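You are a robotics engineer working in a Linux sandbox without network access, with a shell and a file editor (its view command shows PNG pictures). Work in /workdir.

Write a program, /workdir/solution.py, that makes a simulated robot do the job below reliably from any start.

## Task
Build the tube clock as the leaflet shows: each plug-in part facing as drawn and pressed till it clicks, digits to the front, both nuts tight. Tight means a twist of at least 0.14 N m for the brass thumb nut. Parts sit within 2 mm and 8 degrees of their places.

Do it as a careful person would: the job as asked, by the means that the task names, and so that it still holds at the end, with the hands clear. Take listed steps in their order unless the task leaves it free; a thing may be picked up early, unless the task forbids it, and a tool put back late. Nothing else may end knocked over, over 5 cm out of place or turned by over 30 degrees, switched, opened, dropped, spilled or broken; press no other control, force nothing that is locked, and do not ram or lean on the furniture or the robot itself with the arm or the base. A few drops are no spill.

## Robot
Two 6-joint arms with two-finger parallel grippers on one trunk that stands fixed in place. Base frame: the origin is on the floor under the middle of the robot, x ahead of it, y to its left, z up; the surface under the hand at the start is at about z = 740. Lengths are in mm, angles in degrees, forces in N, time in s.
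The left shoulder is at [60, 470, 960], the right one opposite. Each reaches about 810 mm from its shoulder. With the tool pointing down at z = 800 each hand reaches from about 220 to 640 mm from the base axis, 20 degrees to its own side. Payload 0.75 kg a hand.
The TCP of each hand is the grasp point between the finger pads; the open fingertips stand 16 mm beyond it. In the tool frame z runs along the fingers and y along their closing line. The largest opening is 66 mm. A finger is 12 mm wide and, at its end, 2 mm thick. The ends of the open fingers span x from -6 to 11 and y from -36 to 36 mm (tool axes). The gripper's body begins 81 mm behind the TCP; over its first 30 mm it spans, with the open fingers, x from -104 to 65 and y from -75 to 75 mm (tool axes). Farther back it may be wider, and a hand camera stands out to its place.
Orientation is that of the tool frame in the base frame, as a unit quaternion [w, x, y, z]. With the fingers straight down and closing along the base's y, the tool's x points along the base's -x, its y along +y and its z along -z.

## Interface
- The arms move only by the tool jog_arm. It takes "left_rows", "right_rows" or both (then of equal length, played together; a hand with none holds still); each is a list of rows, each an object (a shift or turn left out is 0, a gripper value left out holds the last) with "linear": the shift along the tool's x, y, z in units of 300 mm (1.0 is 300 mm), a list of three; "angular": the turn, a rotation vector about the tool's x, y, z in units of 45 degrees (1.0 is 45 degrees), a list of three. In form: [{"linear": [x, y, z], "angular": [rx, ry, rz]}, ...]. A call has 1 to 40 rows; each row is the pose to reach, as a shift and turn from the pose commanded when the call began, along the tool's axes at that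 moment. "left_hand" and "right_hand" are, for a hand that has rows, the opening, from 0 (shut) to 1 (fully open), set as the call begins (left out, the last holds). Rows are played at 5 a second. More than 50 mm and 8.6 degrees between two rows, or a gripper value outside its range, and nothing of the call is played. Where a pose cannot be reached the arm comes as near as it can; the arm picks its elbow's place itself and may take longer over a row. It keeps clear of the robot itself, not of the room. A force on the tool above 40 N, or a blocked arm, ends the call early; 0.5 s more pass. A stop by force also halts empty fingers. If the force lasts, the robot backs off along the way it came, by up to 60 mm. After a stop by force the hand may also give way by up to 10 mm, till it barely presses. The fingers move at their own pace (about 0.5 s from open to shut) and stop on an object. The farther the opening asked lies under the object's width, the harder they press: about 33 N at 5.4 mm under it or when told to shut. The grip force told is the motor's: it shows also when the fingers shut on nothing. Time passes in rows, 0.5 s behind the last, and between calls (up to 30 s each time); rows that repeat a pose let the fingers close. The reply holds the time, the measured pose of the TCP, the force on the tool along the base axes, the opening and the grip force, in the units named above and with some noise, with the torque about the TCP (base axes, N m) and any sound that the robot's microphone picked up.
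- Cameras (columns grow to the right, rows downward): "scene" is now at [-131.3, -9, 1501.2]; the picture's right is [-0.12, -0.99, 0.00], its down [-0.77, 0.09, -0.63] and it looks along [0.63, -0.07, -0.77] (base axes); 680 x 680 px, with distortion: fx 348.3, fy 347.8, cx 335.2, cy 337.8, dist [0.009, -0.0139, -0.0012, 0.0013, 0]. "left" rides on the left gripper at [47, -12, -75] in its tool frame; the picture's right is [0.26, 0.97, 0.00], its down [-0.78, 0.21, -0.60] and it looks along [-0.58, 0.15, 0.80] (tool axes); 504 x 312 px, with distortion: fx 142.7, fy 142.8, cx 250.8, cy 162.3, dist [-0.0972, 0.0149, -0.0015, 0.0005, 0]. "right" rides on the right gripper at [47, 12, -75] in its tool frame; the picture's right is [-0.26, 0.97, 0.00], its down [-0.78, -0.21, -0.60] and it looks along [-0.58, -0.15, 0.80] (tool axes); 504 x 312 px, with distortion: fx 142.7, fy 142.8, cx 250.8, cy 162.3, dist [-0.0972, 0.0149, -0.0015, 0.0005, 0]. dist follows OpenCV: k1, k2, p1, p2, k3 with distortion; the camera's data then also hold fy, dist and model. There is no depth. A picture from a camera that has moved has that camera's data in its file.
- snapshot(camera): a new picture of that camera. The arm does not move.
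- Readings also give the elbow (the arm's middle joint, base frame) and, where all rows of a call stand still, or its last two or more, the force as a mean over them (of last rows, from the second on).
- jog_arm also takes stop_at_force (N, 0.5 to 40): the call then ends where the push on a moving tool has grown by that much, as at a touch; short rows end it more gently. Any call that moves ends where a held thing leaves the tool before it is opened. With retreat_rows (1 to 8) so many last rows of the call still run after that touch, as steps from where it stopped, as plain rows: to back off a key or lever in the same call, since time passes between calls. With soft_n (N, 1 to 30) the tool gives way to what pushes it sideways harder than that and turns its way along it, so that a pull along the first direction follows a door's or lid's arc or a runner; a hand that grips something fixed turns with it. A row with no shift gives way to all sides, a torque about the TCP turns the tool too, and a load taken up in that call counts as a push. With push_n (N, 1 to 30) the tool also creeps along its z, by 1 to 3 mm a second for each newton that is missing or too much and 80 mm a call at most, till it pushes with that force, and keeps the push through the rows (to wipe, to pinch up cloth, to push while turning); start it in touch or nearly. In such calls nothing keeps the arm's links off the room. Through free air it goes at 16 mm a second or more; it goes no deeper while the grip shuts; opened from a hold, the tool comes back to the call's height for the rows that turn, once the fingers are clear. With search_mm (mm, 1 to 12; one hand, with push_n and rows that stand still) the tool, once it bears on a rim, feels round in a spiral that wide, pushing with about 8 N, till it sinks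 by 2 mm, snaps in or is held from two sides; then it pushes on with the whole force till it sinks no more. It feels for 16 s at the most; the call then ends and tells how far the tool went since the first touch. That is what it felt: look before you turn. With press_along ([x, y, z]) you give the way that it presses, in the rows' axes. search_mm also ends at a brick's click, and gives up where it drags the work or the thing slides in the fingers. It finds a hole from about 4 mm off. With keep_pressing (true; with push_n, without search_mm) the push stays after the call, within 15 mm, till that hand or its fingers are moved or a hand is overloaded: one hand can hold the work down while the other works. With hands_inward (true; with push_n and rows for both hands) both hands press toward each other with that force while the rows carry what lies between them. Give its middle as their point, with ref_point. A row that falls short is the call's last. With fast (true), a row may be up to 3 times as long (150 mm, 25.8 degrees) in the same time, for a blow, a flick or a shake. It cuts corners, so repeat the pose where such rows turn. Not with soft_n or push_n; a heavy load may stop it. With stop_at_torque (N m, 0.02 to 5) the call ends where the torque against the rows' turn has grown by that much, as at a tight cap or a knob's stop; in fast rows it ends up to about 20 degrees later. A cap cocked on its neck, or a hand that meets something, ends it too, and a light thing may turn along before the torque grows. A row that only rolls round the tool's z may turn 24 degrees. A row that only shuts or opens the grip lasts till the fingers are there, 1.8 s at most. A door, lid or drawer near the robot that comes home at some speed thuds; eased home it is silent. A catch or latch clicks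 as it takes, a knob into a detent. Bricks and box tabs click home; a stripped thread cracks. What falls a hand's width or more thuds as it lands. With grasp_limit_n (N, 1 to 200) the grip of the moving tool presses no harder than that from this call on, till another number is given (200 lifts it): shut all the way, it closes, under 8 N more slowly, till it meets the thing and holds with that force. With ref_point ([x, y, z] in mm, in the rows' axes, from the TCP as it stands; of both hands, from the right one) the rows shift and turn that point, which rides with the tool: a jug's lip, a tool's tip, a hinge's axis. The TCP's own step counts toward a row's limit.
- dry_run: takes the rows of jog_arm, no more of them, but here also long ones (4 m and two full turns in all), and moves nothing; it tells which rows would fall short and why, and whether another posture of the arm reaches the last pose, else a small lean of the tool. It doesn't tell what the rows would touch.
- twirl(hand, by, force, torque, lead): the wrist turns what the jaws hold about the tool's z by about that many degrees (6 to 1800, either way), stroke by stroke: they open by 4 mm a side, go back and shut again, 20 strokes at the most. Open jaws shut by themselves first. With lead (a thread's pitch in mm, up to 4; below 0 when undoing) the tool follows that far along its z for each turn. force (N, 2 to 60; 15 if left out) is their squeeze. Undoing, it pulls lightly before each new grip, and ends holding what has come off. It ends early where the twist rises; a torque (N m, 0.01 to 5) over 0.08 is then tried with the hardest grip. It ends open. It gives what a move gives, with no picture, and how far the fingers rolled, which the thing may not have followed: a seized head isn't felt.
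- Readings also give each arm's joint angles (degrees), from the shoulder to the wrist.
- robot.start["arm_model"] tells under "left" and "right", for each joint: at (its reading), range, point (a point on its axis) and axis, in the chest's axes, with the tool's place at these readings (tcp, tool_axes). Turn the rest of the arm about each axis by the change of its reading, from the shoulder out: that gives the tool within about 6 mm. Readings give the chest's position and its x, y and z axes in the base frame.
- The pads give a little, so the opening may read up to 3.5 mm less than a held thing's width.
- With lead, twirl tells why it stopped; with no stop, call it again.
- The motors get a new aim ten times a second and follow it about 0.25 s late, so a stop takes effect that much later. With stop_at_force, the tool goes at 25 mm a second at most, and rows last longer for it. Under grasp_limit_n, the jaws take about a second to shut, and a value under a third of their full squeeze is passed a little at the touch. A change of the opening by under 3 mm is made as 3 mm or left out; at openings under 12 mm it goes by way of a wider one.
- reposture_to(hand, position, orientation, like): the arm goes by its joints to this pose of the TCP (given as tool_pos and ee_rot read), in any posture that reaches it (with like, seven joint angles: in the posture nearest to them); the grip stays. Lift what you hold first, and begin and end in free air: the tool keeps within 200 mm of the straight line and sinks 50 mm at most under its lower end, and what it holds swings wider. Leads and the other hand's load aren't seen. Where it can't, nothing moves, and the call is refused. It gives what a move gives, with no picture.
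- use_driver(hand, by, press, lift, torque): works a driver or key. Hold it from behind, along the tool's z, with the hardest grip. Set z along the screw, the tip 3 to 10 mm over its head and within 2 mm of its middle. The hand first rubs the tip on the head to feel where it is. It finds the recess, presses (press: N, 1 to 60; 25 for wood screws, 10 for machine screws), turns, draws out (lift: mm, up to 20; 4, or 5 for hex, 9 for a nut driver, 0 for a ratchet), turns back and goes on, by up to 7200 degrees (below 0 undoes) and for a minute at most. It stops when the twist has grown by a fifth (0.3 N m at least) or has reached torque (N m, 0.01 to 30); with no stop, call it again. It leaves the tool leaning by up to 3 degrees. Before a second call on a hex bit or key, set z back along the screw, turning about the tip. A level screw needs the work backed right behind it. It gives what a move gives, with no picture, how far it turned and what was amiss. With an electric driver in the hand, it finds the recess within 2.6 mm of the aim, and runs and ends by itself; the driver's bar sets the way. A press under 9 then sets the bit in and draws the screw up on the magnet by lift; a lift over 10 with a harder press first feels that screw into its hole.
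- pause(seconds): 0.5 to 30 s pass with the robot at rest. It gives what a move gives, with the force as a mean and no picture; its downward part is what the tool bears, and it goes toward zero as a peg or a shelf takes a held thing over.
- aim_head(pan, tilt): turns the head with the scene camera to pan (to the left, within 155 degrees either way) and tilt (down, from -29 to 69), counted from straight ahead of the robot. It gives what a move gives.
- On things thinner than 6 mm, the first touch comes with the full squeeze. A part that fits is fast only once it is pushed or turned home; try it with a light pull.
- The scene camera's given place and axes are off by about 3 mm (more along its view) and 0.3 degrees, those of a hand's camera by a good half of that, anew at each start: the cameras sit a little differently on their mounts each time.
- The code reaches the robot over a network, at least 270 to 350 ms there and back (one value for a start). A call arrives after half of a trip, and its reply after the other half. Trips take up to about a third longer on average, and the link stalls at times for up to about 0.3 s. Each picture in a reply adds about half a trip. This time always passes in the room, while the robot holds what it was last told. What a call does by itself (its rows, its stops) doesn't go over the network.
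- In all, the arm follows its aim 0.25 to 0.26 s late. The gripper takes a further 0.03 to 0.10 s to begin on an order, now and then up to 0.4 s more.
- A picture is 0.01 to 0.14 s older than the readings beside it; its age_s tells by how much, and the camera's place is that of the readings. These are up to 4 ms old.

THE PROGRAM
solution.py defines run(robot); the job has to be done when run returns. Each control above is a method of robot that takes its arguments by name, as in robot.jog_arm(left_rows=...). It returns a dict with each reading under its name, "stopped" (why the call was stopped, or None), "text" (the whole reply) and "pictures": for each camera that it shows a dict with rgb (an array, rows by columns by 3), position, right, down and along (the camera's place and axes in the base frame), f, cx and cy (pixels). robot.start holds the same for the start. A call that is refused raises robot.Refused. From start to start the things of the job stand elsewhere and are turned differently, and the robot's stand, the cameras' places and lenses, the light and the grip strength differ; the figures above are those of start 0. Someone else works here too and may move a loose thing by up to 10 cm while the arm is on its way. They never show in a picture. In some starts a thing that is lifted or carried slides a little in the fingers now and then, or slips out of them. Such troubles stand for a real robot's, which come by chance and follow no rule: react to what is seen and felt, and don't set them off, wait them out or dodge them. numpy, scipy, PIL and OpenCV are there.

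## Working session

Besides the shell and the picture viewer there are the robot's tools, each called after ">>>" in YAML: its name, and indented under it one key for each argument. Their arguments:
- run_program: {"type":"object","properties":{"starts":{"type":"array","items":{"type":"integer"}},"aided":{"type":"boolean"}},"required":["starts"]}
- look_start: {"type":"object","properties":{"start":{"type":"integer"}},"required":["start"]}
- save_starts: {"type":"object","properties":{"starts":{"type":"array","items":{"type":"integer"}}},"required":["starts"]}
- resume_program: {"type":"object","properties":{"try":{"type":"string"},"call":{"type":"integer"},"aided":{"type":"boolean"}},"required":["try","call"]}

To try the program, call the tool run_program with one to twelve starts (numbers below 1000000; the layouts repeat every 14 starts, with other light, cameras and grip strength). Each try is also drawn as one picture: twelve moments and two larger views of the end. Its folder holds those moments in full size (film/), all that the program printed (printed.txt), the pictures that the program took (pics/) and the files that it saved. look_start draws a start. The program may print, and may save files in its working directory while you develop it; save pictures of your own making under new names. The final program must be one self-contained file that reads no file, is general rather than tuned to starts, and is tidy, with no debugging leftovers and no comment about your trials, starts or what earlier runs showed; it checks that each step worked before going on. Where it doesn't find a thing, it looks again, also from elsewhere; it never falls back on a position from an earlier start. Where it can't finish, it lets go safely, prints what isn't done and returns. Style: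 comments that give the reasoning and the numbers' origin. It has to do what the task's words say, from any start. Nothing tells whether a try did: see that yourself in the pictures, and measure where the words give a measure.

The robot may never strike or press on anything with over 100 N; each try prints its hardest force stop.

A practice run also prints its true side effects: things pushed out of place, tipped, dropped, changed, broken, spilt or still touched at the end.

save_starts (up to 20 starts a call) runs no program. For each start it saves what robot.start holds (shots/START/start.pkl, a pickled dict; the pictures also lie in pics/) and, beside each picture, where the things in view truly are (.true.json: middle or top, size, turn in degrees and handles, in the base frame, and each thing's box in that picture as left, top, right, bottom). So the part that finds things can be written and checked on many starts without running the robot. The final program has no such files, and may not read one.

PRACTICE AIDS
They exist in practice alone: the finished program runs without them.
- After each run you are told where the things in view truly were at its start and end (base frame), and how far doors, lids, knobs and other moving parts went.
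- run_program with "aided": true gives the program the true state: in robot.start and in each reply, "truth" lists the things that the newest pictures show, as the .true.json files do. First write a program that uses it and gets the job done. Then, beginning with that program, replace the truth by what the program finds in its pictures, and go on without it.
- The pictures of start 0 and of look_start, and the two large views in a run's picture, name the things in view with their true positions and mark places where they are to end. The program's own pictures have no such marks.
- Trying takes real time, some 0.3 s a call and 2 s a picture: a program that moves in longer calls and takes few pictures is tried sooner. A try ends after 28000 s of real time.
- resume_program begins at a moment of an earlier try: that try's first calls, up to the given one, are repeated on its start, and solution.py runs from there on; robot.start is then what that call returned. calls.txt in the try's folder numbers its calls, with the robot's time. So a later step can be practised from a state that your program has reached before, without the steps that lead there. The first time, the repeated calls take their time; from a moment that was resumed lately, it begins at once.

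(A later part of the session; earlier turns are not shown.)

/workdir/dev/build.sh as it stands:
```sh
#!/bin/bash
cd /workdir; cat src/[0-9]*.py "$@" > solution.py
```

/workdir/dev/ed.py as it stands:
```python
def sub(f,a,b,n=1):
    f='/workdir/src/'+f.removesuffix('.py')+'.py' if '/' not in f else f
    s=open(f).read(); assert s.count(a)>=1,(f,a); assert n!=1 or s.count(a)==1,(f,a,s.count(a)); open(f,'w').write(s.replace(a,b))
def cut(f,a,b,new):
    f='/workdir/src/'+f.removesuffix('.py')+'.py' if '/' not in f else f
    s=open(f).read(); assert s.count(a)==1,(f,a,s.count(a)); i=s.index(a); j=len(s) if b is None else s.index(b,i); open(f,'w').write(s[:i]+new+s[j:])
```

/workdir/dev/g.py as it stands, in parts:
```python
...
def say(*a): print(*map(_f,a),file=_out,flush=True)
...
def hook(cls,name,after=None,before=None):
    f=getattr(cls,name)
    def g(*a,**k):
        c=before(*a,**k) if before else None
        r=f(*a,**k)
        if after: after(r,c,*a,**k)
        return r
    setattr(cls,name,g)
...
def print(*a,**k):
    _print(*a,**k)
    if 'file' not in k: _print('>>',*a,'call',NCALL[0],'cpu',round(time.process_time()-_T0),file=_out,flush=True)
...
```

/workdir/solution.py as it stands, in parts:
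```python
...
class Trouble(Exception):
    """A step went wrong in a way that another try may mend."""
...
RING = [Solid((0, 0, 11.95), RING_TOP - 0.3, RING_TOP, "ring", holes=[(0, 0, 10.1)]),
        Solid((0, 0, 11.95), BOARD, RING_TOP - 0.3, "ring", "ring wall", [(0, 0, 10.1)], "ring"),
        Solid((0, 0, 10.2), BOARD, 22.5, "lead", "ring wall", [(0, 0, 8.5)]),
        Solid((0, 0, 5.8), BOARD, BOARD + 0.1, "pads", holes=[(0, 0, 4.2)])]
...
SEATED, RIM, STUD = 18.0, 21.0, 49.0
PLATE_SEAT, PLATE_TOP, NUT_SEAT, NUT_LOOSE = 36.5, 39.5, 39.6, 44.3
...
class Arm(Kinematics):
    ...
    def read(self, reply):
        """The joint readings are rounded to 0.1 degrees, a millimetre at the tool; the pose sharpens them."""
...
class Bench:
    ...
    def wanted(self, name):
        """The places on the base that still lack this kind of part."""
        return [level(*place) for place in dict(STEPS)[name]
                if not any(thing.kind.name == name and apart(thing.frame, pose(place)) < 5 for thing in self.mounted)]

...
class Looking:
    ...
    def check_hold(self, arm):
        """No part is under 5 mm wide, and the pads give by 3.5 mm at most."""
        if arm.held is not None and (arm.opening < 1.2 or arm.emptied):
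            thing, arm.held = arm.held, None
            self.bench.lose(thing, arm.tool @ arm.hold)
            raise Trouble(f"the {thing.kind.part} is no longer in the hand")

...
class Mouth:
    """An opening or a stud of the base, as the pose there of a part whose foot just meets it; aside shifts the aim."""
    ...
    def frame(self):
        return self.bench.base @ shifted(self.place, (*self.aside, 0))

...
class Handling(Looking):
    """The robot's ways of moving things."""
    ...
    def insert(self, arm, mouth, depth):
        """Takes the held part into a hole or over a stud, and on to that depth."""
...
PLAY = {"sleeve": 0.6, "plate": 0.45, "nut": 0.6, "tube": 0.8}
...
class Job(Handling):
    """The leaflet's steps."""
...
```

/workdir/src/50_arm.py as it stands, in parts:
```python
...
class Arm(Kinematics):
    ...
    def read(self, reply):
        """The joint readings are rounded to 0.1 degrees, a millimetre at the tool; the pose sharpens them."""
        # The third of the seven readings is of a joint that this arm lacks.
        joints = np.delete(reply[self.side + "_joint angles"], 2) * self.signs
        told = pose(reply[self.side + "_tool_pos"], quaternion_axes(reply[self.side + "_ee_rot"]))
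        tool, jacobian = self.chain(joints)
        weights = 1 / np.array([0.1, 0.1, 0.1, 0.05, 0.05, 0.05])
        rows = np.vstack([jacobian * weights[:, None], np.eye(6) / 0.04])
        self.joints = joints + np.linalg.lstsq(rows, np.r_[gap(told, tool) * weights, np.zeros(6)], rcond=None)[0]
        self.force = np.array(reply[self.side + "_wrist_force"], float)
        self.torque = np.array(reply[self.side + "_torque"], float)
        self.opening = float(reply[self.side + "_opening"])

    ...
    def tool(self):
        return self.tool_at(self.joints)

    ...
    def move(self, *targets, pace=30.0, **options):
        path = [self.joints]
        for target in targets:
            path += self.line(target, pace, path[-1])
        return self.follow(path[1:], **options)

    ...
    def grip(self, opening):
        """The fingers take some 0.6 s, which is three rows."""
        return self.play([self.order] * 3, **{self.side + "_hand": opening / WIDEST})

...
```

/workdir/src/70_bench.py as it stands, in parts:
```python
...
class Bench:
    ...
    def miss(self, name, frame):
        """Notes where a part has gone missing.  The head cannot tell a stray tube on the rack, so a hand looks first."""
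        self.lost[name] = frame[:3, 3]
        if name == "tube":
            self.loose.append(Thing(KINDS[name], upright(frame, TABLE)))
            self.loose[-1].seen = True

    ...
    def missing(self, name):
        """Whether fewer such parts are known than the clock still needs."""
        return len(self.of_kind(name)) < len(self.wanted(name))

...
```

```bash
cd /workdir && export OMP_NUM_THREADS=1 && python - <<'E'
import sys; sys.path.insert(0,'dev')
from ed import sub
sub('src/70_bench.py','"""Notes where a part has gone missing.  The head cannot tell a stray tube on the rack, so a hand looks first."""','"""Notes where a part has gone missing.  The head can overlook a stray tube, so a hand looks there first."""')
import glob,re
fs=sorted(glob.glob('src/[0-9]*.py'))
for i,f in enumerate(fs):
    t=open(f).read().strip('\n')
    open(f,'w').write(('' if i==0 else '\n\n')+t+'\n')
E
dev/build.sh; python - <<'E'
import ast,builtins,re,symtable
src=open('/workdir/solution.py').read()
print('long',[i+1 for i,l in enumerate(src.split('\n')) if len(l)>120], 'triple blank', len(re.findall(r'\n\n\n\n',src)), 'trailing', len(re.findall(r' \n',src)))
tree=ast.parse(src)
top=symtable.symtable(src,'s','exec')
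defined={s.get_name() for s in top.get_symbols() if s.is_assigned() or s.is_imported() or s.is_namespace()}
used=set()
def walk(t):
    for s in t.get_symbols():
        if s.is_referenced() and (s.is_global() or t is top):
            used.add(s.get_name())
            if s.get_name() not in defined and not hasattr(builtins,s.get_name()): print('undefined',s.get_name(),t.get_name())
        if t is not top and s.is_local() and not s.is_referenced() and s.get_name() not in('_','self') and t.get_type()=='function':
            free=any(s.get_name() in c.get_frees() for c in t.get_children() if c.get_type()=='function')
            if not free: print('unused local',s.get_name(),t.get_name())
    for c in t.get_children(): walk(c)
walk(top)
print('unused top',defined-used)
attrs={n.attr for n in ast.walk(tree) if isinstance(n,ast.Attribute) and isinstance(n.ctx,ast.Load)}
stored={n.attr for n in ast.walk(tree) if isinstance(n,ast.Attribute) and isinstance(n.ctx,ast.Store)}
meths={f.name for c in ast.walk(tree) if isinstance(c,ast.ClassDef) for f in c.body if isinstance(f,ast.FunctionDef)}
print('unused attrs',stored-attrs,'unused methods',meths-attrs)
import numpy as np, cv2
print('unknown attrs',sorted(a for a in attrs-stored-meths if not any(hasattr(o,a) for o in (np,np.ndarray,cv2,np.linalg,list,dict,str,np.random))))
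E
cat dev/g.py
```

```text
long [] triple blank 0 trailing 0
unused local x __init__
unused local y __init__
unused local a __init__
unused local b __init__
unused local .0 genexpr
unused local .0 genexpr
unused local .0 genexpr
unused local sketch search_large
unused local above search_large
unused local y search_large
unused local reach search_large
unused local reach search_small
unused local doubt recognise
unused local .0 genexpr
unused local at tube_likeness
unused local picture tube_likeness
unused local .0 genexpr
unused local x stripe_angle
unused local top stripe_angle
unused local .0 genexpr
unused local .0 genexpr
unused local back play
unused local start press
unused local end dip
unused local spacing box_points
unused local lower travel
unused local rise travel
unused local .0 genexpr
unused local floor calibrate
unused local stood misses
unused local .0 genexpr
unused local name of_kind
unused local .0 genexpr
unused local .0 genexpr
unused local .0 genexpr
unused local .0 genexpr
unused local middle floor
unused local low plate_grips
unused local rolls plate_grips
unused local gape rough_grips
unused local low rough_grips
unused local long rough_grips
unused local arms plan
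unused local chance plan
unused local .0 genexpr
unused local .0 genexpr
unused local .0 genexpr
unused local .0 genexpr
unused local .0 genexpr
unused local .0 genexpr
unused local .0 genexpr
unused local .0 genexpr
unused local distance examine_tube
unused local tube without_others
unused local .0 genexpr
unused local .0 genexpr
unused local .0 genexpr
unused local .0 genexpr
unused local .0 genexpr
unused local .0 genexpr
unused local .0 genexpr
unused local angles stand_up
unused local boxes put_back
unused local .0 genexpr
unused local place in_the_way
unused local .0 genexpr
unused local .0 genexpr
unused local yaws fetch
unused local .0 genexpr
unused local .0 genexpr
unused local name mounted
unused local .0 genexpr
unused local .0 genexpr
unused local .0 genexpr
unused top {'STUD_TOP', '_', 'RING', 'run', 'SOCKET_RIM'}
unused attrs {'torque', 'force'} unused methods set()
unknown attrs ['Refused', 'as_matrix', 'as_rotvec', 'from_matrix', 'from_quat', 'start', 'x']

# ---- dev harness
import time, pickle, os, sys, types, atexit, traceback, glob, copyreg
np.set_printoptions(suppress=True,precision=1,linewidth=200)
_out=open('out.txt','w'); _T0=time.process_time()
def _f(x):
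    if isinstance(x,(float,np.floating)): return round(float(x),2)
    if isinstance(x,np.ndarray): return '['+' '.join(f'{v:.1f}' for v in x.ravel())+']'
    return x
def say(*a): print(*map(_f,a),file=_out,flush=True)
GRIPF={}; SHOTS=[]; MOVES=[]; TRUTH={}; NCALL=[0]; JOB=[None]
NAMES={'base':'clock base','plate':'gold cover plate','rack':'tube rack','chip':'controller chip','red module':'red power module','blue module':'blue timer module','buzzer':'round buzzer','sleeve':'black sleeve','nut':'brass thumb nut','tube':'digit tube'}
_call=Link.call
def _logged(self,name,**kw):
    r=_call(self,name,**kw); NCALL[0]+=1
    if r.get('truth'): TRUTH['last']=r['truth']['things'] if isinstance(r['truth'],dict) else r['truth']
    GRIPF.update({s:r[s+'_grip_force'] for s in ('left','right') if s+'_grip_force' in r})
    if r.get('heard'): say('   HEARD',r['heard'],NCALL[0])
    extra=[l for l in r['text'].split('\n') if l.split(':')[0] not in r and 'joints allow' not in l and l.strip()]
    if name!='snapshot' and (extra or r['stopped'] or 'push_n' in kw): say('   call',NCALL[0],str(r['stopped'])[:64],str(extra)[:200] if extra else '',*[r[k] for k in r if 'since the first' in k])
    if name=='snapshot' and kw['camera']=='scene': SHOTS.append(dict(tag='scene',side='scene',picture={k:v for k,v in r['pictures']['scene'].items() if k!='rgb'},call=NCALL[0],truth=TRUTH.get('last')))
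    return r
Link.call=_logged
_look=Arm.look
def _look2(self):
    s=_look(self)
    SHOTS.append(dict(tag=sys._getframe(1).f_code.co_name,side=self.side,camera=s.camera,joints=self.joints.copy(),opening=self.opening,mount=self.mount.copy(),blur=self.lens.blur,call=NCALL[0],truth=TRUTH.get('last'),held=self.held and (self.held.kind.name,self.hold.copy()),base=JOB[0].bench.base))
    return s
Arm.look=_look2
_learn=Arm.learn
def _learn2(self,short,way,travel):
    MOVES.append((self.side,NCALL[0],self.joints.copy(),short.copy(),way.copy(),travel,self.sag.copy(),self.slack.copy(),self.opening,self.held and self.held.kind.name)); _learn(self,short,way,travel)
Arm.learn=_learn2
LAST={}
_fit=fit
def fit(*a,**k):
    m=_fit(*a,**k); LAST['m']=m; ALLM.append(m); del ALLM[:-6]; return m
ALLM=[]; SPOTS=[]
_spot=spot
def spot(*a,**k):
    r=_spot(*a,**k); SPOTS.append(r[0]); return r
def vs(name,F):
    if name not in KINDS or (name in LIES and 0):
        c=[t for t in TRUTH.get('last') or [] if t['name']==NAMES[name.split(' ',1)[1]]]
        if not c: return ''
        t=min(c,key=lambda t:norm(F[:2,3]-t['centre'][:2])); return f"err {_f(F[:2,3]-t['centre'][:2])} tilt {t.get('tilt')} z {t['foot_top_z']}"
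    c=[t for t in TRUTH.get('last') or [] if t['name']==NAMES[name]]
    if not c: return ''
    h=KINDS[name].size[-1] if name!='base' else 49; mid=carry(F,(0,0,h/2)); t=min(c,key=lambda t:norm(mid-t['centre']))
    d=mid-t['centre']; d[2]=mid[2]-sum(t['foot_top_z'])/2
    return f"err {_f(d)}"+('' if KINDS[name].round else f" {wrap(yaw_of(F)-t['yaw'],180 if name=='rack' else 360):.1f}")+(f" tilt {t['tilt']}" if t.get('tilt') else '')
def hook(cls,name,after=None,before=None):
    f=getattr(cls,name)
    def g(*a,**k):
        c=before(*a,**k) if before else None
        r=f(*a,**k)
        if after: after(r,c,*a,**k)
        return r
    setattr(cls,name,g)
def n_(): return f"#{len(SHOTS)-1}"
hook(Looking,'see_base',lambda r,c,j,arm,shot: (VERB or LAST['m'].score<.6 or norm(gap(j.bench.base,c)[:3])>2.5) and say('   base',n_(),LAST['m'].score,LAST['m'].shown,'moved',gap(j.bench.base,c)[[0,1,2,5]],vs('base',j.bench.base)),lambda j,arm,shot:j.bench.base)
def _ms(): return ' '.join('%.2f'%m.score for m in ALLM[-4:])
hook(Looking,'see_loose',lambda r,c,j,arm,t,s: say('   loose',n_(),t.kind.name,MER[-1] if MER else _ms(),'moved',gap(t.frame,c)[[0,1,5]],vs(t.kind.name,t.frame)),lambda j,arm,t,s:(ALLM.clear(),MER.clear(),t.frame)[2])
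hook(Looking,'see_held',lambda r,c,j,arm,shot: say('   held',n_(),LAST['m'].score if arm.hold is not c else 'same',*(['moved',gap(arm.hold,c)] if arm.hold is not c else []),vs(arm.held.kind.name,arm.tool@arm.hold)),lambda j,arm,shot:arm.hold)
hook(Looking,'survey',lambda r,c,j: say('survey',n_(),'base',vs('base',j.bench.base),'|'.join(t.kind.name[:4]+' '+_vv(t) for t in j.bench.loose if not t.racked),'rack',j.bench.rack is not None and vs('rack',j.bench.rack)))
def _vv(t):
    s=vs(t.kind.name,t.frame); return s.replace('err ','') if s else str(_f(t.frame[:2,3]))
hook(Looking,'hunt',lambda r,c,j,name: say('hunt found',n_(),[_vv(t) for t in j.bench.of_kind(name)]),lambda j,name:say('== hunt',name,NCALL[0]))
hook(Handling,'take',lambda r,c,j,t,*a,**k: r and say('  took',t.kind.name,'open',r[0].opening,'grip',GRIPF[r[0].side],'call',NCALL[0]))
hook(Looking,'face_tube',lambda r,c,j,t: say('  face',n_(),len(SHOTS)-c,'views',LAST['m'].score,vs('tube',t.frame)),lambda j,t:len(SHOTS))
hook(Arm,'press',lambda r,c,arm,F,*a,**k: say('   press',-F[2],'F',arm.force,'moved',gap(arm.tool,c)[:3],arm.held and 'z %.1f'%((inv(JOB[0].bench.base)@arm.tool@arm.hold)[2,3])),lambda arm,*a,**k:arm.tool)
hook(Looking,'see_rack',lambda r,c,j,arm,shot: (VERB or LAST['m'].score<.62) and say('   rack',n_(),LAST['m'].score,LAST['m'].shown,vs('rack',j.bench.rack),'z',j.bench.rack[2,3]-740))
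hook(Looking,'learn_arm',lambda r,c,j,arm,v: say('learn',arm.side,len(arm.views),'blur',arm.lens.blur,'mount',arm.mount[:3,3]-arm.told_mount[:3,3],'off',arm.offsets,'stand',arm.stand,vs('base',j.bench.base)))
hook(Looking,'see_mounted',lambda r,c,j,arm,t: say('  mounted',n_(),t.kind.name,LAST['m'].score,gap(r,t.frame),'true',vs(t.kind.name,j.bench.base@t.frame)))
hook(Handling,'land',lambda r,c,j,arm,m,d: say('  land',np.array(m.aside),NCALL[0]-c,'calls depth',r,'at',m.feet(arm,arm.tool)[:,:2]),lambda *a:NCALL[0])
hook(Handling,'lower',lambda r,c,j,arm,m,d: say('  lower',d,'depth',m.depth(arm),'F',arm.force))
hook(Handling,'feel_table',lambda r,c,j,arm,t,g: say('   table',arm.side,t.frame[2,3]-c[2,3],vs(t.kind.name,t.frame)),lambda j,arm,t,g:t.frame)
hook(Looking,'see_gripped',lambda r,c,j,arm: say('   gripped',n_(),LAST['m'].score,'moved',gap(arm.hold,c)[[0,1,2,5]],'tip',carry(inv(arm.hold),PAD)[:,2].min(),vs(arm.held.kind.name,arm.tool@arm.hold)),lambda j,arm:arm.hold)
def nuts_(): return [(t['foot_top_z'][0],t['yaw']) for t in TRUTH.get('last') or [] if 'nut' in t['name']]
hook(Job,'run_down',lambda r,c,j,*a: say('  down',NCALL[0]-c,'calls',nuts_()),lambda *a:NCALL[0])
hook(Looking,'see_facing',lambda r,c,j,t: say('  facing',n_(),len(SHOTS)-c,'views',r,'true',vs('tube',j.bench.base@t.frame)),lambda j,t:len(SHOTS))
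hook(Looking,'examine',lambda r,c,j,t: say('  examined',n_(),t.kind.name,t.frame[:2,3],vs(t.kind.name,t.frame)))
_rc=recognise; MER=[]
def recognise(shot,kind,*a,**k):
    r=_rc(shot,kind,*a,**k); MER.append('%.2f'%r[0])
    if sys._getframe(1).f_code.co_name in ('examine','<listcomp>') and a[1]==6: EXM.setdefault(kind,[]).append(r[0])
    return r
EXM={}
_ex=Looking.examine
def _ex2(self,t):
    EXM.clear()
    try: return _ex(self,t)
    finally: say('  lies',n_(),' | '.join(k.name[:3]+' '+' '.join('%.2f'%v for v in V) for k,V in EXM.items()))
Looking.examine=_ex2
hook(Job,'align_tube',None,lambda j,t:(say('== align call',NCALL[0]),save(j)))
hook(Job,'tighten',lambda r,c,j,*a: say('  nuts',nuts_()))
def _rec(job):
    say('== recover call',NCALL[0],'last shot',n_(),'last scores',_ms()); say(*[l.strip()[19:] for l in EXC[-1].split('\n') if 'File' in l and not l.endswith('in g')][-5:]); save(job)
hook(Handling,'clear_hands',None,_rec)
EXC=['']
def _ti(self,*a): Exception.__init__(self,*a); EXC.append(''.join(traceback.format_stack()[:-1]))
Trouble.__init__=_ti
hook(Job,'prepare',None,lambda j:save(j))
_plan=plan
def plan(arms,thing,*a,**k):
    r=_plan(arms,thing,*a,**k)
    say('  plan',thing.kind.name,thing.frame[:2,3],yaw_of(thing.frame),*(['none'] if r is None else [r[0].side,'lean %.0f roll %.0f'%tuple(-np.degrees(np.arcsin(r[1].tool[2,:2]))),'w',r[1].width,'to',r[2][:2,3],'leeway',r[0].leeway(thing.frame@r[1].tool),r[0].leeway(r[2]@r[1].tool)])); return r
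_print=print
def print(*a,**k):
    _print(*a,**k)
    if 'file' not in k: _print('>>',*a,'call',NCALL[0],'cpu',round(time.process_time()-_T0),file=_out,flush=True)
VERB=False
def dump(): pickle.dump(SHOTS,open('log.pkl','wb')); pickle.dump(MOVES,open('moves.pkl','wb'))
class _P(pickle.Pickler):
    def persistent_id(self,o):
        if isinstance(o,Kind): return ('kind',o.part,LIES[o.part].index(o) if o.fallen else 0)
        if isinstance(o,Lens): return ('lens',[k for k,v in self.lenses.items() if v is o][0],o.blur)
        if o is self.robot: return ('robot',)
def save(job):
    dump()
    with open(f'state{NCALL[0]}.pkl','wb') as f:
        p=_P(f); p.robot=job.link.robot; p.lenses={a.side:a.lens for a in job.arms}|{'scene':job.bench.lens}; p.dump(job)
    if not os.path.exists('lenses.pkl'): pickle.dump({k:dict(rgb=np.zeros((v.height,v.width),bool),f=v.focus[0],fy=v.focus[1],cx=v.middle[0],cy=v.middle[1],dist=v.dist) for k,v in p.lenses.items()},open('lenses.pkl','wb'))
def restore(robot,run,call):
    d=glob.glob(f'/workdir/runs/{run}*/state{call}.pkl')[0]; L=pickle.load(open(os.path.dirname(d)+'/lenses.pkl','rb'))
    class U(pickle.Unpickler):
        def persistent_load(self,i):
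            if i[0]=='kind': return LIES[i[1]][i[2]] if len(i)>2 and i[2] else KINDS[i[1]]
            if i[0]=='robot': return robot
            if not isinstance(L[i[1]],Lens): L[i[1]]=Lens(L[i[1]])
            L[i[1]].blur=i[2]; return L[i[1]]
    NCALL[0]=call; return U(open(d,'rb')).load()
hook(Job,'mount',None,lambda j,name:(say('==',name,'call',NCALL[0]),save(j)))
hook(Job,'tighten',None,lambda j,*a:(say('== tighten call',NCALL[0]),save(j)))
hook(Job,'place_base',None,lambda j,*a:(say('== place_base call',NCALL[0]),save(j)))
_m=types.ModuleType('sol'); sys.modules['sol']=_m
for _k,_v in list(globals().items()):
    if isinstance(_v,type) and _v.__module__==__name__: _v.__module__='sol'; setattr(_m,_k,_v)
def run(robot):
    job=JOB[0]=restore(robot,*RESUME) if RESUME else Job(robot)
    try: main(job)
    except Exception: say(*[l for l in traceback.format_exc().split('\n') if 'File' in l and not l.endswith('in g')][-5:],traceback.format_exc().split('\n')[-2]); _print('FAILED')
    finally: dump()
RESUME=None
def main(job): finish(job)
hook(Looking,'examine_tube',lambda r,c,j,t: say('  examined tube',n_(),t.kind.name,t.frame[:3,3],yaw_of(t.frame),t.racked,vs(t.kind.name,t.frame)))
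_ft=find_tube
def find_tube(*a):
    r=_ft(*a); say('   find_tube',n_(),len(a[0]),r[0],r[1],r[2]); return r
Thing.perched=False; Thing.seen=False; Thing.doubted=False; Thing.fumbles=0; Bench.stale=False
```

```bash
cd /workdir && export OMP_NUM_THREADS=1 && cat src_old_063/[0-9]*.py > /tmp/old.py && python - <<'E'
import importlib.util, numpy as np
def load(p,n):
    s=importlib.util.spec_from_file_location(n,p); m=importlib.util.module_from_spec(s); s.loader.exec_module(m); return m
a=load('/tmp/old.py','a'); b=load('/workdir/solution.py','b')
def key(s): return (tuple(np.round(s.outline,3)),round(s.low,3),round(s.high,3),s.top,s.side,s.inner,tuple(tuple(np.round(h,3)) for h in s.holes),tuple(np.round(s.frame.ravel(),3)))
for name in dir(b):
    v=getattr(b,name)
    if name.isupper():
        if not hasattr(a,name): print('new',name); continue
        w=getattr(a,name)
        if isinstance(v,list) and v and isinstance(v[0],b.Solid):
            ka,kb=[key(s) for s in w],[key(s) for s in v]
            if ka!=kb:
                print(name,'differs; same set:',set(ka)==set(kb), len(ka),len(kb), 'first same', ka[0]==kb[0])
                for k in set(ka)-set(kb): print('  old',k[:7], k[7][3::4])
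                for k in set(kb)-set(ka): print('  new',k[:7], k[7][3::4])
        elif isinstance(v,(np.ndarray,float,int,tuple)):
            if not np.array_equal(v,w): print(name,'differs',v,w)
E
cat dev/x.py
```

```text
BASE differs; same set: False 38 38 first same True
  old ((np.float64(74.0), np.float64(-14.0), np.float64(10.2)), 16.7, 22.5, 'lead', 'ring wall', 'ring wall', ((np.float64(74.0), np.float64(-14.0), np.float64(8.5)),)) (np.float64(0.0), np.float64(0.0), np.float64(0.0), np.float64(1.0))
  old ((np.float64(-74.0), np.float64(-14.0), np.float64(5.8)), 16.7, 16.8, 'pads', 'pads', 'pads', ((np.float64(-74.0), np.float64(-14.0), np.float64(4.2)),)) (np.float64(0.0), np.float64(0.0), np.float64(0.0), np.float64(1.0))
  old ((np.float64(13.0), np.float64(-14.0), np.float64(10.2)), 16.7, 22.5, 'lead', 'ring wall', 'ring wall', ((np.float64(13.0), np.float64(-14.0), np.float64(8.5)),)) (np.float64(0.0), np.float64(0.0), np.float64(0.0), np.float64(1.0))
  old ((np.float64(48.0), np.float64(-14.0), np.float64(11.95)), 23.7, 24.0, 'ring', 'ring', 'ring', ((np.float64(48.0), np.float64(-14.0), np.float64(10.1)),)) (np.float64(0.0), np.float64(0.0), np.float64(0.0), np.float64(1.0))
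  old ((np.float64(74.0), np.float64(-14.0), np.float64(5.8)), 16.7, 16.8, 'pads', 'pads', 'pads', ((np.float64(74.0), np.float64(-14.0), np.float64(4.2)),)) (np.float64(0.0), np.float64(0.0), np.float64(0.0), np.float64(1.0))
  old ((np.float64(48.0), np.float64(-14.0), np.float64(11.95)), 16.7, 23.7, 'ring', 'ring wall', 'ring', ((np.float64(48.0), np.float64(-14.0), np.float64(10.1)),)) (np.float64(0.0), np.float64(0.0), np.float64(0.0), np.float64(1.0))
  old ((np.float64(-13.0), np.float64(-14.0), np.float64(5.8)), 16.7, 16.8, 'pads', 'pads', 'pads', ((np.float64(-13.0), np.float64(-14.0), np.float64(4.2)),)) (np.float64(0.0), np.float64(0.0), np.float64(0.0), np.float64(1.0))
  old ((np.float64(-74.0), np.float64(-14.0), np.float64(10.2)), 16.7, 22.5, 'lead', 'ring wall', 'ring wall', ((np.float64(-74.0), np.float64(-14.0), np.float64(8.5)),)) (np.float64(0.0), np.float64(0.0), np.float64(0.0), np.float64(1.0))
  old ((np.float64(13.0), np.float64(-14.0), np.float64(11.95)), 16.7, 23.7, 'ring', 'ring wall', 'ring', ((np.float64(13.0), np.float64(-14.0), np.float64(10.1)),)) (np.float64(0.0), np.float64(0.0), np.float64(0.0), np.float64(1.0))
  old ((np.float64(-48.0), np.float64(-14.0), np.float64(11.95)), 16.7, 23.7, 'ring', 'ring wall', 'ring', ((np.float64(-48.0), np.float64(-14.0), np.float64(10.1)),)) (np.float64(0.0), np.float64(0.0), np.float64(0.0), np.float64(1.0))
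  old ((np.float64(13.0), np.float64(-14.0), np.float64(11.95)), 23.7, 24.0, 'ring', 'ring', 'ring', ((np.float64(13.0), np.float64(-14.0), np.float64(10.1)),)) (np.float64(0.0), np.float64(0.0), np.float64(0.0), np.float64(1.0))
  old ((np.float64(13.0), np.float64(-14.0), np.float64(5.8)), 16.7, 16.8, 'pads', 'pads', 'pads', ((np.float64(13.0), np.float64(-14.0), np.float64(4.2)),)) (np.float64(0.0), np.float64(0.0), np.float64(0.0), np.float64(1.0))
  old ((np.float64(-13.0), np.float64(-14.0), np.float64(10.2)), 16.7, 22.5, 'lead', 'ring wall', 'ring wall', ((np.float64(-13.0), np.float64(-14.0), np.float64(8.5)),)) (np.float64(0.0), np.float64(0.0), np.float64(0.0), np.float64(1.0))
  old ((np.float64(48.0), np.float64(-14.0), np.float64(10.2)), 16.7, 22.5, 'lead', 'ring wall', 'ring wall', ((np.float64(48.0), np.float64(-14.0), np.float64(8.5)),)) (np.float64(0.0), np.float64(0.0), np.float64(0.0), np.float64(1.0))
  old ((np.float64(-13.0), np.float64(-14.0), np.float64(11.95)), 16.7, 23.7, 'ring', 'ring wall', 'ring', ((np.float64(-13.0), np.float64(-14.0), np.float64(10.1)),)) (np.float64(0.0), np.float64(0.0), np.float64(0.0), np.float64(1.0))
  old ((np.float64(74.0), np.float64(-14.0), np.float64(11.95)), 23.7, 24.0, 'ring', 'ring', 'ring', ((np.float64(74.0), np.float64(-14.0), np.float64(10.1)),)) (np.float64(0.0), np.float64(0.0), np.float64(0.0), np.float64(1.0))
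  old ((np.float64(-48.0), np.float64(-14.0), np.float64(10.2)), 16.7, 22.5, 'lead', 'ring wall', 'ring wall', ((np.float64(-48.0), np.float64(-14.0), np.float64(8.5)),)) (np.float64(0.0), np.float64(0.0), np.float64(0.0), np.float64(1.0))
  old ((np.float64(-48.0), np.float64(-14.0), np.float64(5.8)), 16.7, 16.8, 'pads', 'pads', 'pads', ((np.float64(-48.0), np.float64(-14.0), np.float64(4.2)),)) (np.float64(0.0), np.float64(0.0), np.float64(0.0), np.float64(1.0))
  old ((np.float64(-74.0), np.float64(-14.0), np.float64(11.95)), 23.7, 24.0, 'ring', 'ring', 'ring', ((np.float64(-74.0), np.float64(-14.0), np.float64(10.1)),)) (np.float64(0.0), np.float64(0.0), np.float64(0.0), np.float64(1.0))
  old ((np.float64(-48.0), np.float64(-14.0), np.float64(11.95)), 23.7, 24.0, 'ring', 'ring', 'ring', ((np.float64(-48.0), np.float64(-14.0), np.float64(10.1)),)) (np.float64(0.0), np.float64(0.0), np.float64(0.0), np.float64(1.0))
  old ((np.float64(-74.0), np.float64(-14.0), np.float64(11.95)), 16.7, 23.7, 'ring', 'ring wall', 'ring', ((np.float64(-74.0), np.float64(-14.0), np.float64(10.1)),)) (np.float64(0.0), np.float64(0.0), np.float64(0.0), np.float64(1.0))
  old ((np.float64(74.0), np.float64(-14.0), np.float64(11.95)), 16.7, 23.7, 'ring', 'ring wall', 'ring', ((np.float64(74.0), np.float64(-14.0), np.float64(10.1)),)) (np.float64(0.0), np.float64(0.0), np.float64(0.0), np.float64(1.0))
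  old ((np.float64(-13.0), np.float64(-14.0), np.float64(11.95)), 23.7, 24.0, 'ring', 'ring', 'ring', ((np.float64(-13.0), np.float64(-14.0), np.float64(10.1)),)) (np.float64(0.0), np.float64(0.0), np.float64(0.0), np.float64(1.0))
  old ((np.float64(48.0), np.float64(-14.0), np.float64(5.8)), 16.7, 16.8, 'pads', 'pads', 'pads', ((np.float64(48.0), np.float64(-14.0), np.float64(4.2)),)) (np.float64(0.0), np.float64(0.0), np.float64(0.0), np.float64(1.0))
  new ((np.float64(0.0), np.float64(0.0), np.float64(10.2)), 16.7, 22.5, 'lead', 'ring wall', 'ring wall', ((np.float64(0.0), np.float64(0.0), np.float64(8.5)),)) (np.float64(48.0), np.float64(-14.0), np.float64(0.0), np.float64(1.0))
  new ((np.float64(0.0), np.float64(0.0), np.float64(5.8)), 16.7, 16.8, 'pads', 'pads', 'pads', ((np.float64(0.0), np.float64(0.0), np.float64(4.2)),)) (np.float64(74.0), np.float64(-14.0), np.float64(0.0), np.float64(1.0))
  new ((np.float64(0.0), np.float64(0.0), np.float64(10.2)), 16.7, 22.5, 'lead', 'ring wall', 'ring wall', ((np.float64(0.0), np.float64(0.0), np.float64(8.5)),)) (np.float64(74.0), np.float64(-14.0), np.float64(0.0), np.float64(1.0))
  new ((np.float64(0.0), np.float64(0.0), np.float64(5.8)), 16.7, 16.8, 'pads', 'pads', 'pads', ((np.float64(0.0), np.float64(0.0), np.float64(4.2)),)) (np.float64(48.0), np.float64(-14.0), np.float64(0.0), np.float64(1.0))
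  new ((np.float64(0.0), np.float64(0.0), np.float64(5.8)), 16.7, 16.8, 'pads', 'pads', 'pads', ((np.float64(0.0), np.float64(0.0), np.float64(4.2)),)) (np.float64(-74.0), np.float64(-14.0), np.float64(0.0), np.float64(1.0))
  new ((np.float64(0.0), np.float64(0.0), np.float64(10.2)), 16.7, 22.5, 'lead', 'ring wall', 'ring wall', ((np.float64(0.0), np.float64(0.0), np.float64(8.5)),)) (np.float64(-74.0), np.float64(-14.0), np.float64(0.0), np.float64(1.0))
  new ((np.float64(0.0), np.float64(0.0), np.float64(10.2)), 16.7, 22.5, 'lead', 'ring wall', 'ring wall', ((np.float64(0.0), np.float64(0.0), np.float64(8.5)),)) (np.float64(-13.0), np.float64(-14.0), np.float64(0.0), np.float64(1.0))
  new ((np.float64(0.0), np.float64(0.0), np.float64(11.95)), 23.7, 24.0, 'ring', 'ring', 'ring', ((np.float64(0.0), np.float64(0.0), np.float64(10.1)),)) (np.float64(-48.0), np.float64(-14.0), np.float64(0.0), np.float64(1.0))
  new ((np.float64(0.0), np.float64(0.0), np.float64(5.8)), 16.7, 16.8, 'pads', 'pads', 'pads', ((np.float64(0.0), np.float64(0.0), np.float64(4.2)),)) (np.float64(-13.0), np.float64(-14.0), np.float64(0.0), np.float64(1.0))
  new ((np.float64(0.0), np.float64(0.0), np.float64(11.95)), 16.7, 23.7, 'ring', 'ring wall', 'ring', ((np.float64(0.0), np.float64(0.0), np.float64(10.1)),)) (np.float64(74.0), np.float64(-14.0), np.float64(0.0), np.float64(1.0))
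  new ((np.float64(0.0), np.float64(0.0), np.float64(11.95)), 16.7, 23.7, 'ring', 'ring wall', 'ring', ((np.float64(0.0), np.float64(0.0), np.float64(10.1)),)) (np.float64(48.0), np.float64(-14.0), np.float64(0.0), np.float64(1.0))
  new ((np.float64(0.0), np.float64(0.0), np.float64(11.95)), 16.7, 23.7, 'ring', 'ring wall', 'ring', ((np.float64(0.0), np.float64(0.0), np.float64(10.1)),)) (np.float64(-74.0), np.float64(-14.0), np.float64(0.0), np.float64(1.0))
  new ((np.float64(0.0), np.float64(0.0), np.float64(11.95)), 23.7, 24.0, 'ring', 'ring', 'ring', ((np.float64(0.0), np.float64(0.0), np.float64(10.1)),)) (np.float64(13.0), np.float64(-14.0), np.float64(0.0), np.float64(1.0))
  new ((np.float64(0.0), np.float64(0.0), np.float64(11.95)), 16.7, 23.7, 'ring', 'ring wall', 'ring', ((np.float64(0.0), np.float64(0.0), np.float64(10.1)),)) (np.float64(-13.0), np.float64(-14.0), np.float64(0.0), np.float64(1.0))
  new ((np.float64(0.0), np.float64(0.0), np.float64(5.8)), 16.7, 16.8, 'pads', 'pads', 'pads', ((np.float64(0.0), np.float64(0.0), np.float64(4.2)),)) (np.float64(-48.0), np.float64(-14.0), np.float64(0.0), np.float64(1.0))
  new ((np.float64(0.0), np.float64(0.0), np.float64(10.2)), 16.7, 22.5, 'lead', 'ring wall', 'ring wall', ((np.float64(0.0), np.float64(0.0), np.float64(8.5)),)) (np.float64(-48.0), np.float64(-14.0), np.float64(0.0), np.float64(1.0))
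  new ((np.float64(0.0), np.float64(0.0), np.float64(5.8)), 16.7, 16.8, 'pads', 'pads', 'pads', ((np.float64(0.0), np.float64(0.0), np.float64(4.2)),)) (np.float64(13.0), np.float64(-14.0), np.float64(0.0), np.float64(1.0))
  new ((np.float64(0.0), np.float64(0.0), np.float64(10.2)), 16.7, 22.5, 'lead', 'ring wall', 'ring wall', ((np.float64(0.0), np.float64(0.0), np.float64(8.5)),)) (np.float64(13.0), np.float64(-14.0), np.float64(0.0), np.float64(1.0))
  new ((np.float64(0.0), np.float64(0.0), np.float64(11.95)), 16.7, 23.7, 'ring', 'ring wall', 'ring', ((np.float64(0.0), np.float64(0.0), np.float64(10.1)),)) (np.float64(-48.0), np.float64(-14.0), np.float64(0.0), np.float64(1.0))
  new ((np.float64(0.0), np.float64(0.0), np.float64(11.95)), 23.7, 24.0, 'ring', 'ring', 'ring', ((np.float64(0.0), np.float64(0.0), np.float64(10.1)),)) (np.float64(74.0), np.float64(-14.0), np.float64(0.0), np.float64(1.0))
  new ((np.float64(0.0), np.float64(0.0), np.float64(11.95)), 23.7, 24.0, 'ring', 'ring', 'ring', ((np.float64(0.0), np.float64(0.0), np.float64(10.1)),)) (np.float64(48.0), np.float64(-14.0), np.float64(0.0), np.float64(1.0))
  new ((np.float64(0.0), np.float64(0.0), np.float64(11.95)), 23.7, 24.0, 'ring', 'ring', 'ring', ((np.float64(0.0), np.float64(0.0), np.float64(10.1)),)) (np.float64(-74.0), np.float64(-14.0), np.float64(0.0), np.float64(1.0))
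  new ((np.float64(0.0), np.float64(0.0), np.float64(11.95)), 23.7, 24.0, 'ring', 'ring', 'ring', ((np.float64(0.0), np.float64(0.0), np.float64(10.1)),)) (np.float64(-13.0), np.float64(-14.0), np.float64(0.0), np.float64(1.0))
  new ((np.float64(0.0), np.float64(0.0), np.float64(11.95)), 16.7, 23.7, 'ring', 'ring wall', 'ring', ((np.float64(0.0), np.float64(0.0), np.float64(10.1)),)) (np.float64(13.0), np.float64(-14.0), np.float64(0.0), np.float64(1.0))
new BASE_SKETCH
new BLOCK
DECK differs (array([[   1.,    0.,    0., -126.],
       [   0.,    1.,    0.,    0.],
       [   0.,    0.,    1.,  740.],
       [   0.,    0.,    0.,    1.]]), (300, 620, 98)) (array([[   1.,    0.,    0., -126.],
       [   0.,    1.,    0.,    0.],
       [   0.,    0.,    1.,  740.],
       [   0.,    0.,    0.,    1.]]), (300, 620, 98))
new GLASS_TOP
new MARKS
new RING
new ROLLED_TUBE
new SOCKETS
new STUDS
RESUME=('057_start43',118)
def alltubes(): return ' '.join(f"{t['centre']}/{t['tilt']}/{t['yaw']}".replace('.0','') for t in TRUTH.get('last') or [] if t['name']=='digit tube' and (t['tilt'] or abs(t['centre'][2]-778)>1))
def main(job):
    b=job.bench; job.survey()
    for k,(to,tilt) in enumerate((((400,215,748),(0,25,0)),((400,-130,748),(20,-15,0)))):
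        thing=min(b.of_kind('tube'),key=lambda t:(not t.racked,t.frame[0,3]))
        say('=== DROP',k,thing.frame[:3,3])
        try:
            arm,goal=job.take(thing,[(0,level(*to,y)) for y in ALL_ROUND],rough=True)
            job.go(arm,nudged(goal,(0,0,0,*tilt))@inv(arm.hold))
            arm.grip(34); arm.emptied=True; job.check_hold(arm)
        except Trouble as t: print('Trouble',t)
        for n in range(2):
            try:
                job.clear_hands(); job.survey(); say(alltubes())
                thing=min((t for t in b.of_kind('tube') if t not in DONE),key=lambda t:(t.racked,b.misses(t),t.frame[0,3]))
                job.check_lie(thing); job.face_tube(thing); say('RECOVERED',alltubes()); DONE.append(thing)
                break
            except Trouble as t: print('Trouble',t)
        else: return
DONE=[]
```

```bash
cd /workdir && export OMP_NUM_THREADS=1 && cp dev/x.py dev/x_tube.py && python - <<'E'
import sys; sys.path.insert(0,'dev')
from ed import sub
sub('src/50_arm.py','''        self.force = np.array(reply[self.side + "_wrist_force"], float)
        self.torque = np.array(reply[self.side + "_torque"], float)
''','')
open('dev/g.py','a').write('''
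hook(Arm,'read',lambda r,c,arm,reply: setattr(arm,'force',np.array(reply[arm.side+'_wrist_force'],float)))
''')
open('dev/x.py','w').write('''
FAULTS={'blue module':[0],'sleeve':[0],'nut':[1],'tube':[2]}; SEEN={}; RINGMISS=[1]
_hover=Handling.hover
def _hover2(self,arm,mouth):
    _hover(self,arm,mouth)
    name=arm.held.kind.name; k=SEEN[name]=SEEN.get(name,-1)+1
    if k in FAULTS.get(name,[]):
        say('=== DROP',name)
        if name=='blue module':
            arm.move(Mouth(self.bench,self.bench.wanted(name)[0],RIM,.4).tool(arm,4),pace=6)
        arm.grip(arm.opening+12); arm.emptied=True; self.check_hold(arm)
Handling.hover=_hover2
_st=Job.set_tube
def _st2(self,arm,seat):
    if SEEN.get('tube',-1)==-1 and RINGMISS:
        RINGMISS.pop(); say('=== RING MISS')
        self.insert(arm, Mouth(self.bench, seat, PLATE_TOP, PLAY["tube"]), PLATE_TOP - RIM-4)
        raise Trouble('forced miss')
    _st(self,arm,seat)
Job.set_tube=_st2
''')
E
dev/build.sh dev/g.py dev/x.py; python -c "import ast;ast.parse(open('solution.py').read())"
```

```text
(no output)
```

>>> run_program:
  starts: [45]
  aided: true

```text
start 45: the program ran to its end; ended at 1798 s after 719 calls; force stops 0; side effects: none; picture: runs/063_start45/film.png
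truly, at the start (base frame, mm): clock base middle [342.0, 34.0, 764.0], turned -97.0 degrees; gold cover plate middle [581.0, -183.0, 753.0], turned -87.0 degrees; black sleeve middle [531.0, -321.0, 749.0], turned -61.0 degrees; black sleeve middle [402.0, -107.0, 749.0], turned -158.0 degrees; controller chip middle [602.0, -464.0, 744.0], turned -64.0 degrees; red power module middle [513.0, -164.0, 748.0], turned 82.0 degrees; blue timer module middle [401.0, -186.0, 746.0], turned -144.0 degrees; brass thumb nut middle [591.0, -337.0, 746.0], turned -116.0 degrees; brass thumb nut middle [668.0, -279.0, 746.0], turned -100.0 degrees; digit tube middle [472.0, 146.0, 778.0], turned -83.0 degrees; digit tube middle [471.0, 100.0, 778.0], turned -105.0 degrees; digit tube middle [470.0, 54.0, 778.0], turned -66.0 degrees; digit tube middle [524.0, 144.0, 778.0], turned -96.0 degrees; digit tube middle [523.0, 98.0, 778.0], turned -79.0 degrees; digit tube middle [522.0, 52.0, 778.0], turned -119.0 degrees; tube rack middle [497.0, 99.0, 748.0], turned -91.0 degrees
truly, at the end (base frame, mm): clock base middle [341.0, 35.0, 764.0], turned -97.0 degrees; gold cover plate middle [581.0, -183.0, 753.0], turned -87.0 degrees; black sleeve middle [333.0, -62.0, 786.0], turned -8.0 degrees; black sleeve middle [333.0, -62.0, 767.0], turned -150.0 degrees; controller chip middle [364.0, 87.0, 762.0], turned -97.0 degrees; red power module middle [358.0, 35.0, 766.0], turned -97.0 degrees; blue timer module middle [353.0, -7.0, 764.0], turned -97.0 degrees; round buzzer middle [349.0, -37.0, 764.0], turned 62.0 degrees; brass thumb nut middle [591.0, -337.0, 746.0], turned -116.0 degrees; brass thumb nut middle [668.0, -279.0, 746.0], turned -100.0 degrees; digit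 tube middle [472.0, 146.0, 778.0], turned -83.0 degrees; digit tube middle [471.0, 100.0, 778.0], turned -105.0 degrees; digit tube middle [470.0, 54.0, 778.0], turned -66.0 degrees; digit tube middle [524.0, 144.0, 778.0], turned -96.0 degrees; digit tube middle [523.0, 98.0, 778.0], turned -79.0 degrees; digit tube middle [522.0, 52.0, 778.0], turned -119.0 degrees
chip: in place
red module: in place
Trouble: the blue module is no longer in the hand.
blue module: in place
buzzer: in place
Trouble: the sleeve is no longer in the hand.
Trouble: the sleeve is not where it was.
Trouble: the sleeve is not where it was.
Trouble: the sleeve is not square between the fingers.
sleeve: in place
Trouble: the sleeve is not square between the fingers.
Trouble: the sleeve is not square between the fingers.
Trouble: the sleeve is not square between the fingers.
Trouble: the sleeve is not square between the fingers.
Trouble: the sleeve is not square between the fingers.
Trouble: no sleeve lies there.
Trouble: no sleeve lies there.
Trouble: the sleeve is not square between the fingers.
Trouble: the sleeve is not square between the fingers.
Trouble: the sleeve is not square between the fingers.
Trouble: no sleeve lies there.
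Trouble: no sleeve lies there.
Trouble: no sleeve lies there.
Trouble: no sleeve lies there.
Trouble: no sleeve lies there.
Trouble: no sleeve lies there.
Trouble: no sleeve lies there.
Trouble: no sleeve lies there.
Trouble: the sleeve is not where it was.
Trouble: the sleeve is not where it was.
Not done: 1 x sleeve, 1 x plate, 2 x nut, 6 x tube.
```

```bash
cd /workdir; awk '/== sleeve/{f=1} f' runs/063_start45/out.txt | cut -c1-220 | head -90
```

```text
== sleeve call 269
  plan sleeve [401.3 -106.0] 0.0 right lean -0 roll -0 w 14 to [333.2 -60.6] leeway 24.54 27.65
   loose #47 sleeve 0.97 moved [1.9 0.9 0.0] err [1.3 1.9 0.0]
   loose #48 sleeve 0.96 moved [-1.1 0.3 -0.0] err [0.1 2.2 0.0]
   table right -0.69 err [0.3 2.4 -0.7]
   gripped #49 0.95 moved [-1.1 -0.1 -0.0 0.0] tip 8.35 err [1.0 2.3 -0.7]
  took sleeve open 13.0 grip 27.9 call 282
   held #50 same err [0.8 3.0 -0.7]
   held #51 same err [0.6 2.7 -1.0]
=== DROP sleeve
>> Trouble: the sleeve is no longer in the hand. call 288 cpu 71
== recover call 288 last shot #51 last scores 0.98 0.95 0.94 0.92
 line 2735, in mount  line 2713, in slip_on  line 2429, in insert  line 3061, in _hover2  line 1874, in check_hold
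survey #52 base err [0.0 1.8 0.0] 0.0 nut [2.3 1.1 0.0]|slee [2.8 1.2 0.0]|nut [2.2 1.0 0.0]|slee [0.1 0.0 1.0]|plat [0.5 1.8 0.0] 0.1 rack 
== sleeve call 292
  plan sleeve [333.1 -61.0] -96.98 right lean -0 roll -0 w 14 to [333.1 -61.0] leeway 27.83 27.72
>> Trouble: the sleeve is not where it was. call 295 cpu 75
== recover call 295 last shot #53 last scores 0.91 0.29
 line 2730, in mount  line 2613, in fetch  line 2292, in take  line 2313, in approach  line 2053, in see_loose
survey #54 base err [0.1 1.8 0.0] 0.0 nut [2.3 1.1 0.0]|slee [2.8 1.2 0.0]|nut [2.2 1.0 0.0]|slee [0.1 0.0 1.0]|plat [0.4 1.8 0.0] 0.1 rack 
== sleeve call 299
  plan sleeve [333.1 -61.0] -96.98 right lean -0 roll -0 w 14 to [333.1 -61.0] leeway 27.93 27.72
>> Trouble: the sleeve is not where it was. call 302 cpu 79
== recover call 302 last shot #55 last scores 0.93 0.26
 line 2730, in mount  line 2613, in fetch  line 2292, in take  line 2313, in approach  line 2053, in see_loose
survey #56 base err [0.0 1.8 0.0] 0.0 nut [2.3 1.1 0.0]|slee [2.8 1.2 0.0]|nut [2.2 1.0 0.0]|plat [0.5 1.9 0.0] 0.1|slee [0.2 329.1 -18.0] rack 
== sleeve call 306
  examined #59 sleeve [333.8 268.5] err [0.8 329.5 -18.0]
  lies #59 
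  plan sleeve [333.8 268.5] 0.0 left lean -0 roll -0 w 14 to [356.9 133.6] leeway 27.22 34.89
   loose #60 sleeve 0.69 moved [7.3 4.5 0.0] err [8.1 333.9 -18.0]
   loose #61 sleeve 0.51 moved [-0.8 2.5 -0.0] err [7.2 336.4 -18.0]
   table left -0.53 err [7.4 336.3 -18.5]
>> Trouble: the sleeve is not square between the fingers. call 328 cpu 88
== recover call 328 last shot #61 last scores 0.69 0.63 -0.05
 line 2861, in build  line 2730, in mount  line 2613, in fetch  line 2294, in take  line 2360, in close_on
survey #62 base err [0.0 1.8 0.0] 0.0 nut [2.3 1.1 0.0]|slee [2.8 1.2 0.0]|nut [2.2 1.0 0.0]|slee [7.4 336.3 -18.5]|plat [0.5 1.9 0.0] 0.1 rack 
== sleeve call 332
  examined #65 sleeve [532.1 -318.6] err [1.1 2.4 0.0]
  lies #65 
  plan sleeve [532.1 -318.6] 0.0 right lean -0 roll -0 w 14 to [333.1 -61.0] leeway 25.12 27.72
   loose #66 sleeve 0.97 moved [0.1 -0.4 0.0] err [1.1 1.9 0.0]
   loose #67 sleeve 0.96 moved [-0.3 0.7 0.0] err [0.9 2.6 0.0]
   table right -0.65 err [1.1 2.7 -0.6]
   gripped #68 0.95 moved [-0.2 -0.0 -0.0 0.0] tip 7.92 err [1.6 2.9 -0.6]
  took sleeve open 13.0 grip 28.0 call 354
   held #69 same err [0.9 2.9 -0.4] tilt 1
   held #70 same err [0.9 3.0 -1.1]
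  land [0.0 0.0] 4 calls depth 1.78 at [0.2 0.1]
  lower 6.5 depth 7.39 F [-0.4 1.1 -0.7]
   held #71 same err [0.7 3.4 -0.4]
  lower 31.0 depth 13.01 F [-2.2 -3.6 8.9]
>> sleeve: in place call 371 cpu 95
== sleeve call 371
  examined #74 sleeve [334.8 268.9] err [1.8 330.9 -18.5]
  lies #74 
  plan sleeve [334.8 268.9] 0.0 left lean -0 roll -0 w 14 to [358.3 133.9] leeway 27.39 34.8
   loose #75 sleeve 0.77 moved [2.8 1.6 0.0] err [4.6 332.5 -18.5]
   loose #76 sleeve 0.62 moved [0.4 0.9 -0.0] err [4.9 333.4 -18.5]
   table left 0.03 err [4.9 333.4 -18.5]
>> Trouble: the sleeve is not square between the fingers. call 395 cpu 98
== recover call 395 last shot #76 last scores 0.75 0.67 0.64
 line 2861, in build  line 2730, in mount  line 2613, in fetch  line 2294, in take  line 2360, in close_on
survey #77 base err [0.0 1.6 0.0] -0.0 nut [2.3 1.1 0.0]|nut [2.2 1.0 0.0]|slee [4.9 333.4 -18.5]|plat [0.5 1.9 0.0] 0.1 rack 
== sleeve call 399
  examined #80 sleeve [339.1 271.1] err [6.1 333.1 -18.5]
  lies #80 
  plan sleeve [339.1 271.1] 0.0 left lean -0 roll -0 w 14 to [357.0 133.4] leeway 27.89 34.86
   loose #81 sleeve 0.72 moved [-5.7 -0.3 -0.0] err [0.3 332.7 -18.5]
   loose #82 sleeve 0.62 moved [1.5 1.0 -0.0] err [1.8 333.8 -18.5]
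   table left -0.03 err [1.8 333.8 -18.5]
>> Trouble: the sleeve is not square between the fingers. call 422 cpu 104
== recover call 422 last shot #82 last scores 0.73 0.78 0.58
 line 2861, in build  line 2730, in mount  line 2613, in fetch  line 2294, in take  line 2360, in close_on
survey #83 base err [0.0 1.6 0.0] -0.0 nut [2.3 1.1 0.0]|nut [2.2 1.0 0.0]|plat [0.5 1.9 0.0] 0.1|slee [0.2 330.1 -18.0] rack 
== sleeve call 426
  examined #86 sleeve [337.2 271.5] err [4.2 333.5 -18.0]
  lies #86 
  plan sleeve [337.2 271.5] -0.0 left lean -0 roll -0 w 14 to [357.0 133.4] leeway 27.49 34.86
   loose #87 sleeve 0.78 moved [1.8 -0.4 -0.0] err [5.9 333.1 -18.0]
   loose #88 sleeve 0.52 moved [1.0 0.4 -0.0] err [6.9 333.5 -18.0]
   table left -0.4 err [7.1 333.4 -18.4]
>> Trouble: the sleeve is not square between the fingers. call 448 cpu 109
== recover call 448 last shot #88 last scores 0.64 0.64 0.54
 line 2861, in build  line 2730, in mount  line 2613, in fetch  line 2294, in take  line 2360, in close_on
survey #89 base err [0.0 1.6 0.0] -0.0 nut [2.3 1.1 0.0]|nut [2.2 1.0 0.0]|slee [7.1 333.4 -18.4]|plat [0.5 1.9 0.0] 0.1 rack 
== sleeve call 452
  examined #92 sleeve [339.8 271.3] err [6.8 333.3 -18.4]
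  lies #92 
  plan sleeve [339.8 271.3] -0.0 left lean -0 roll -0 w 14 to [357.0 133.4] leeway 28.0 34.87
```

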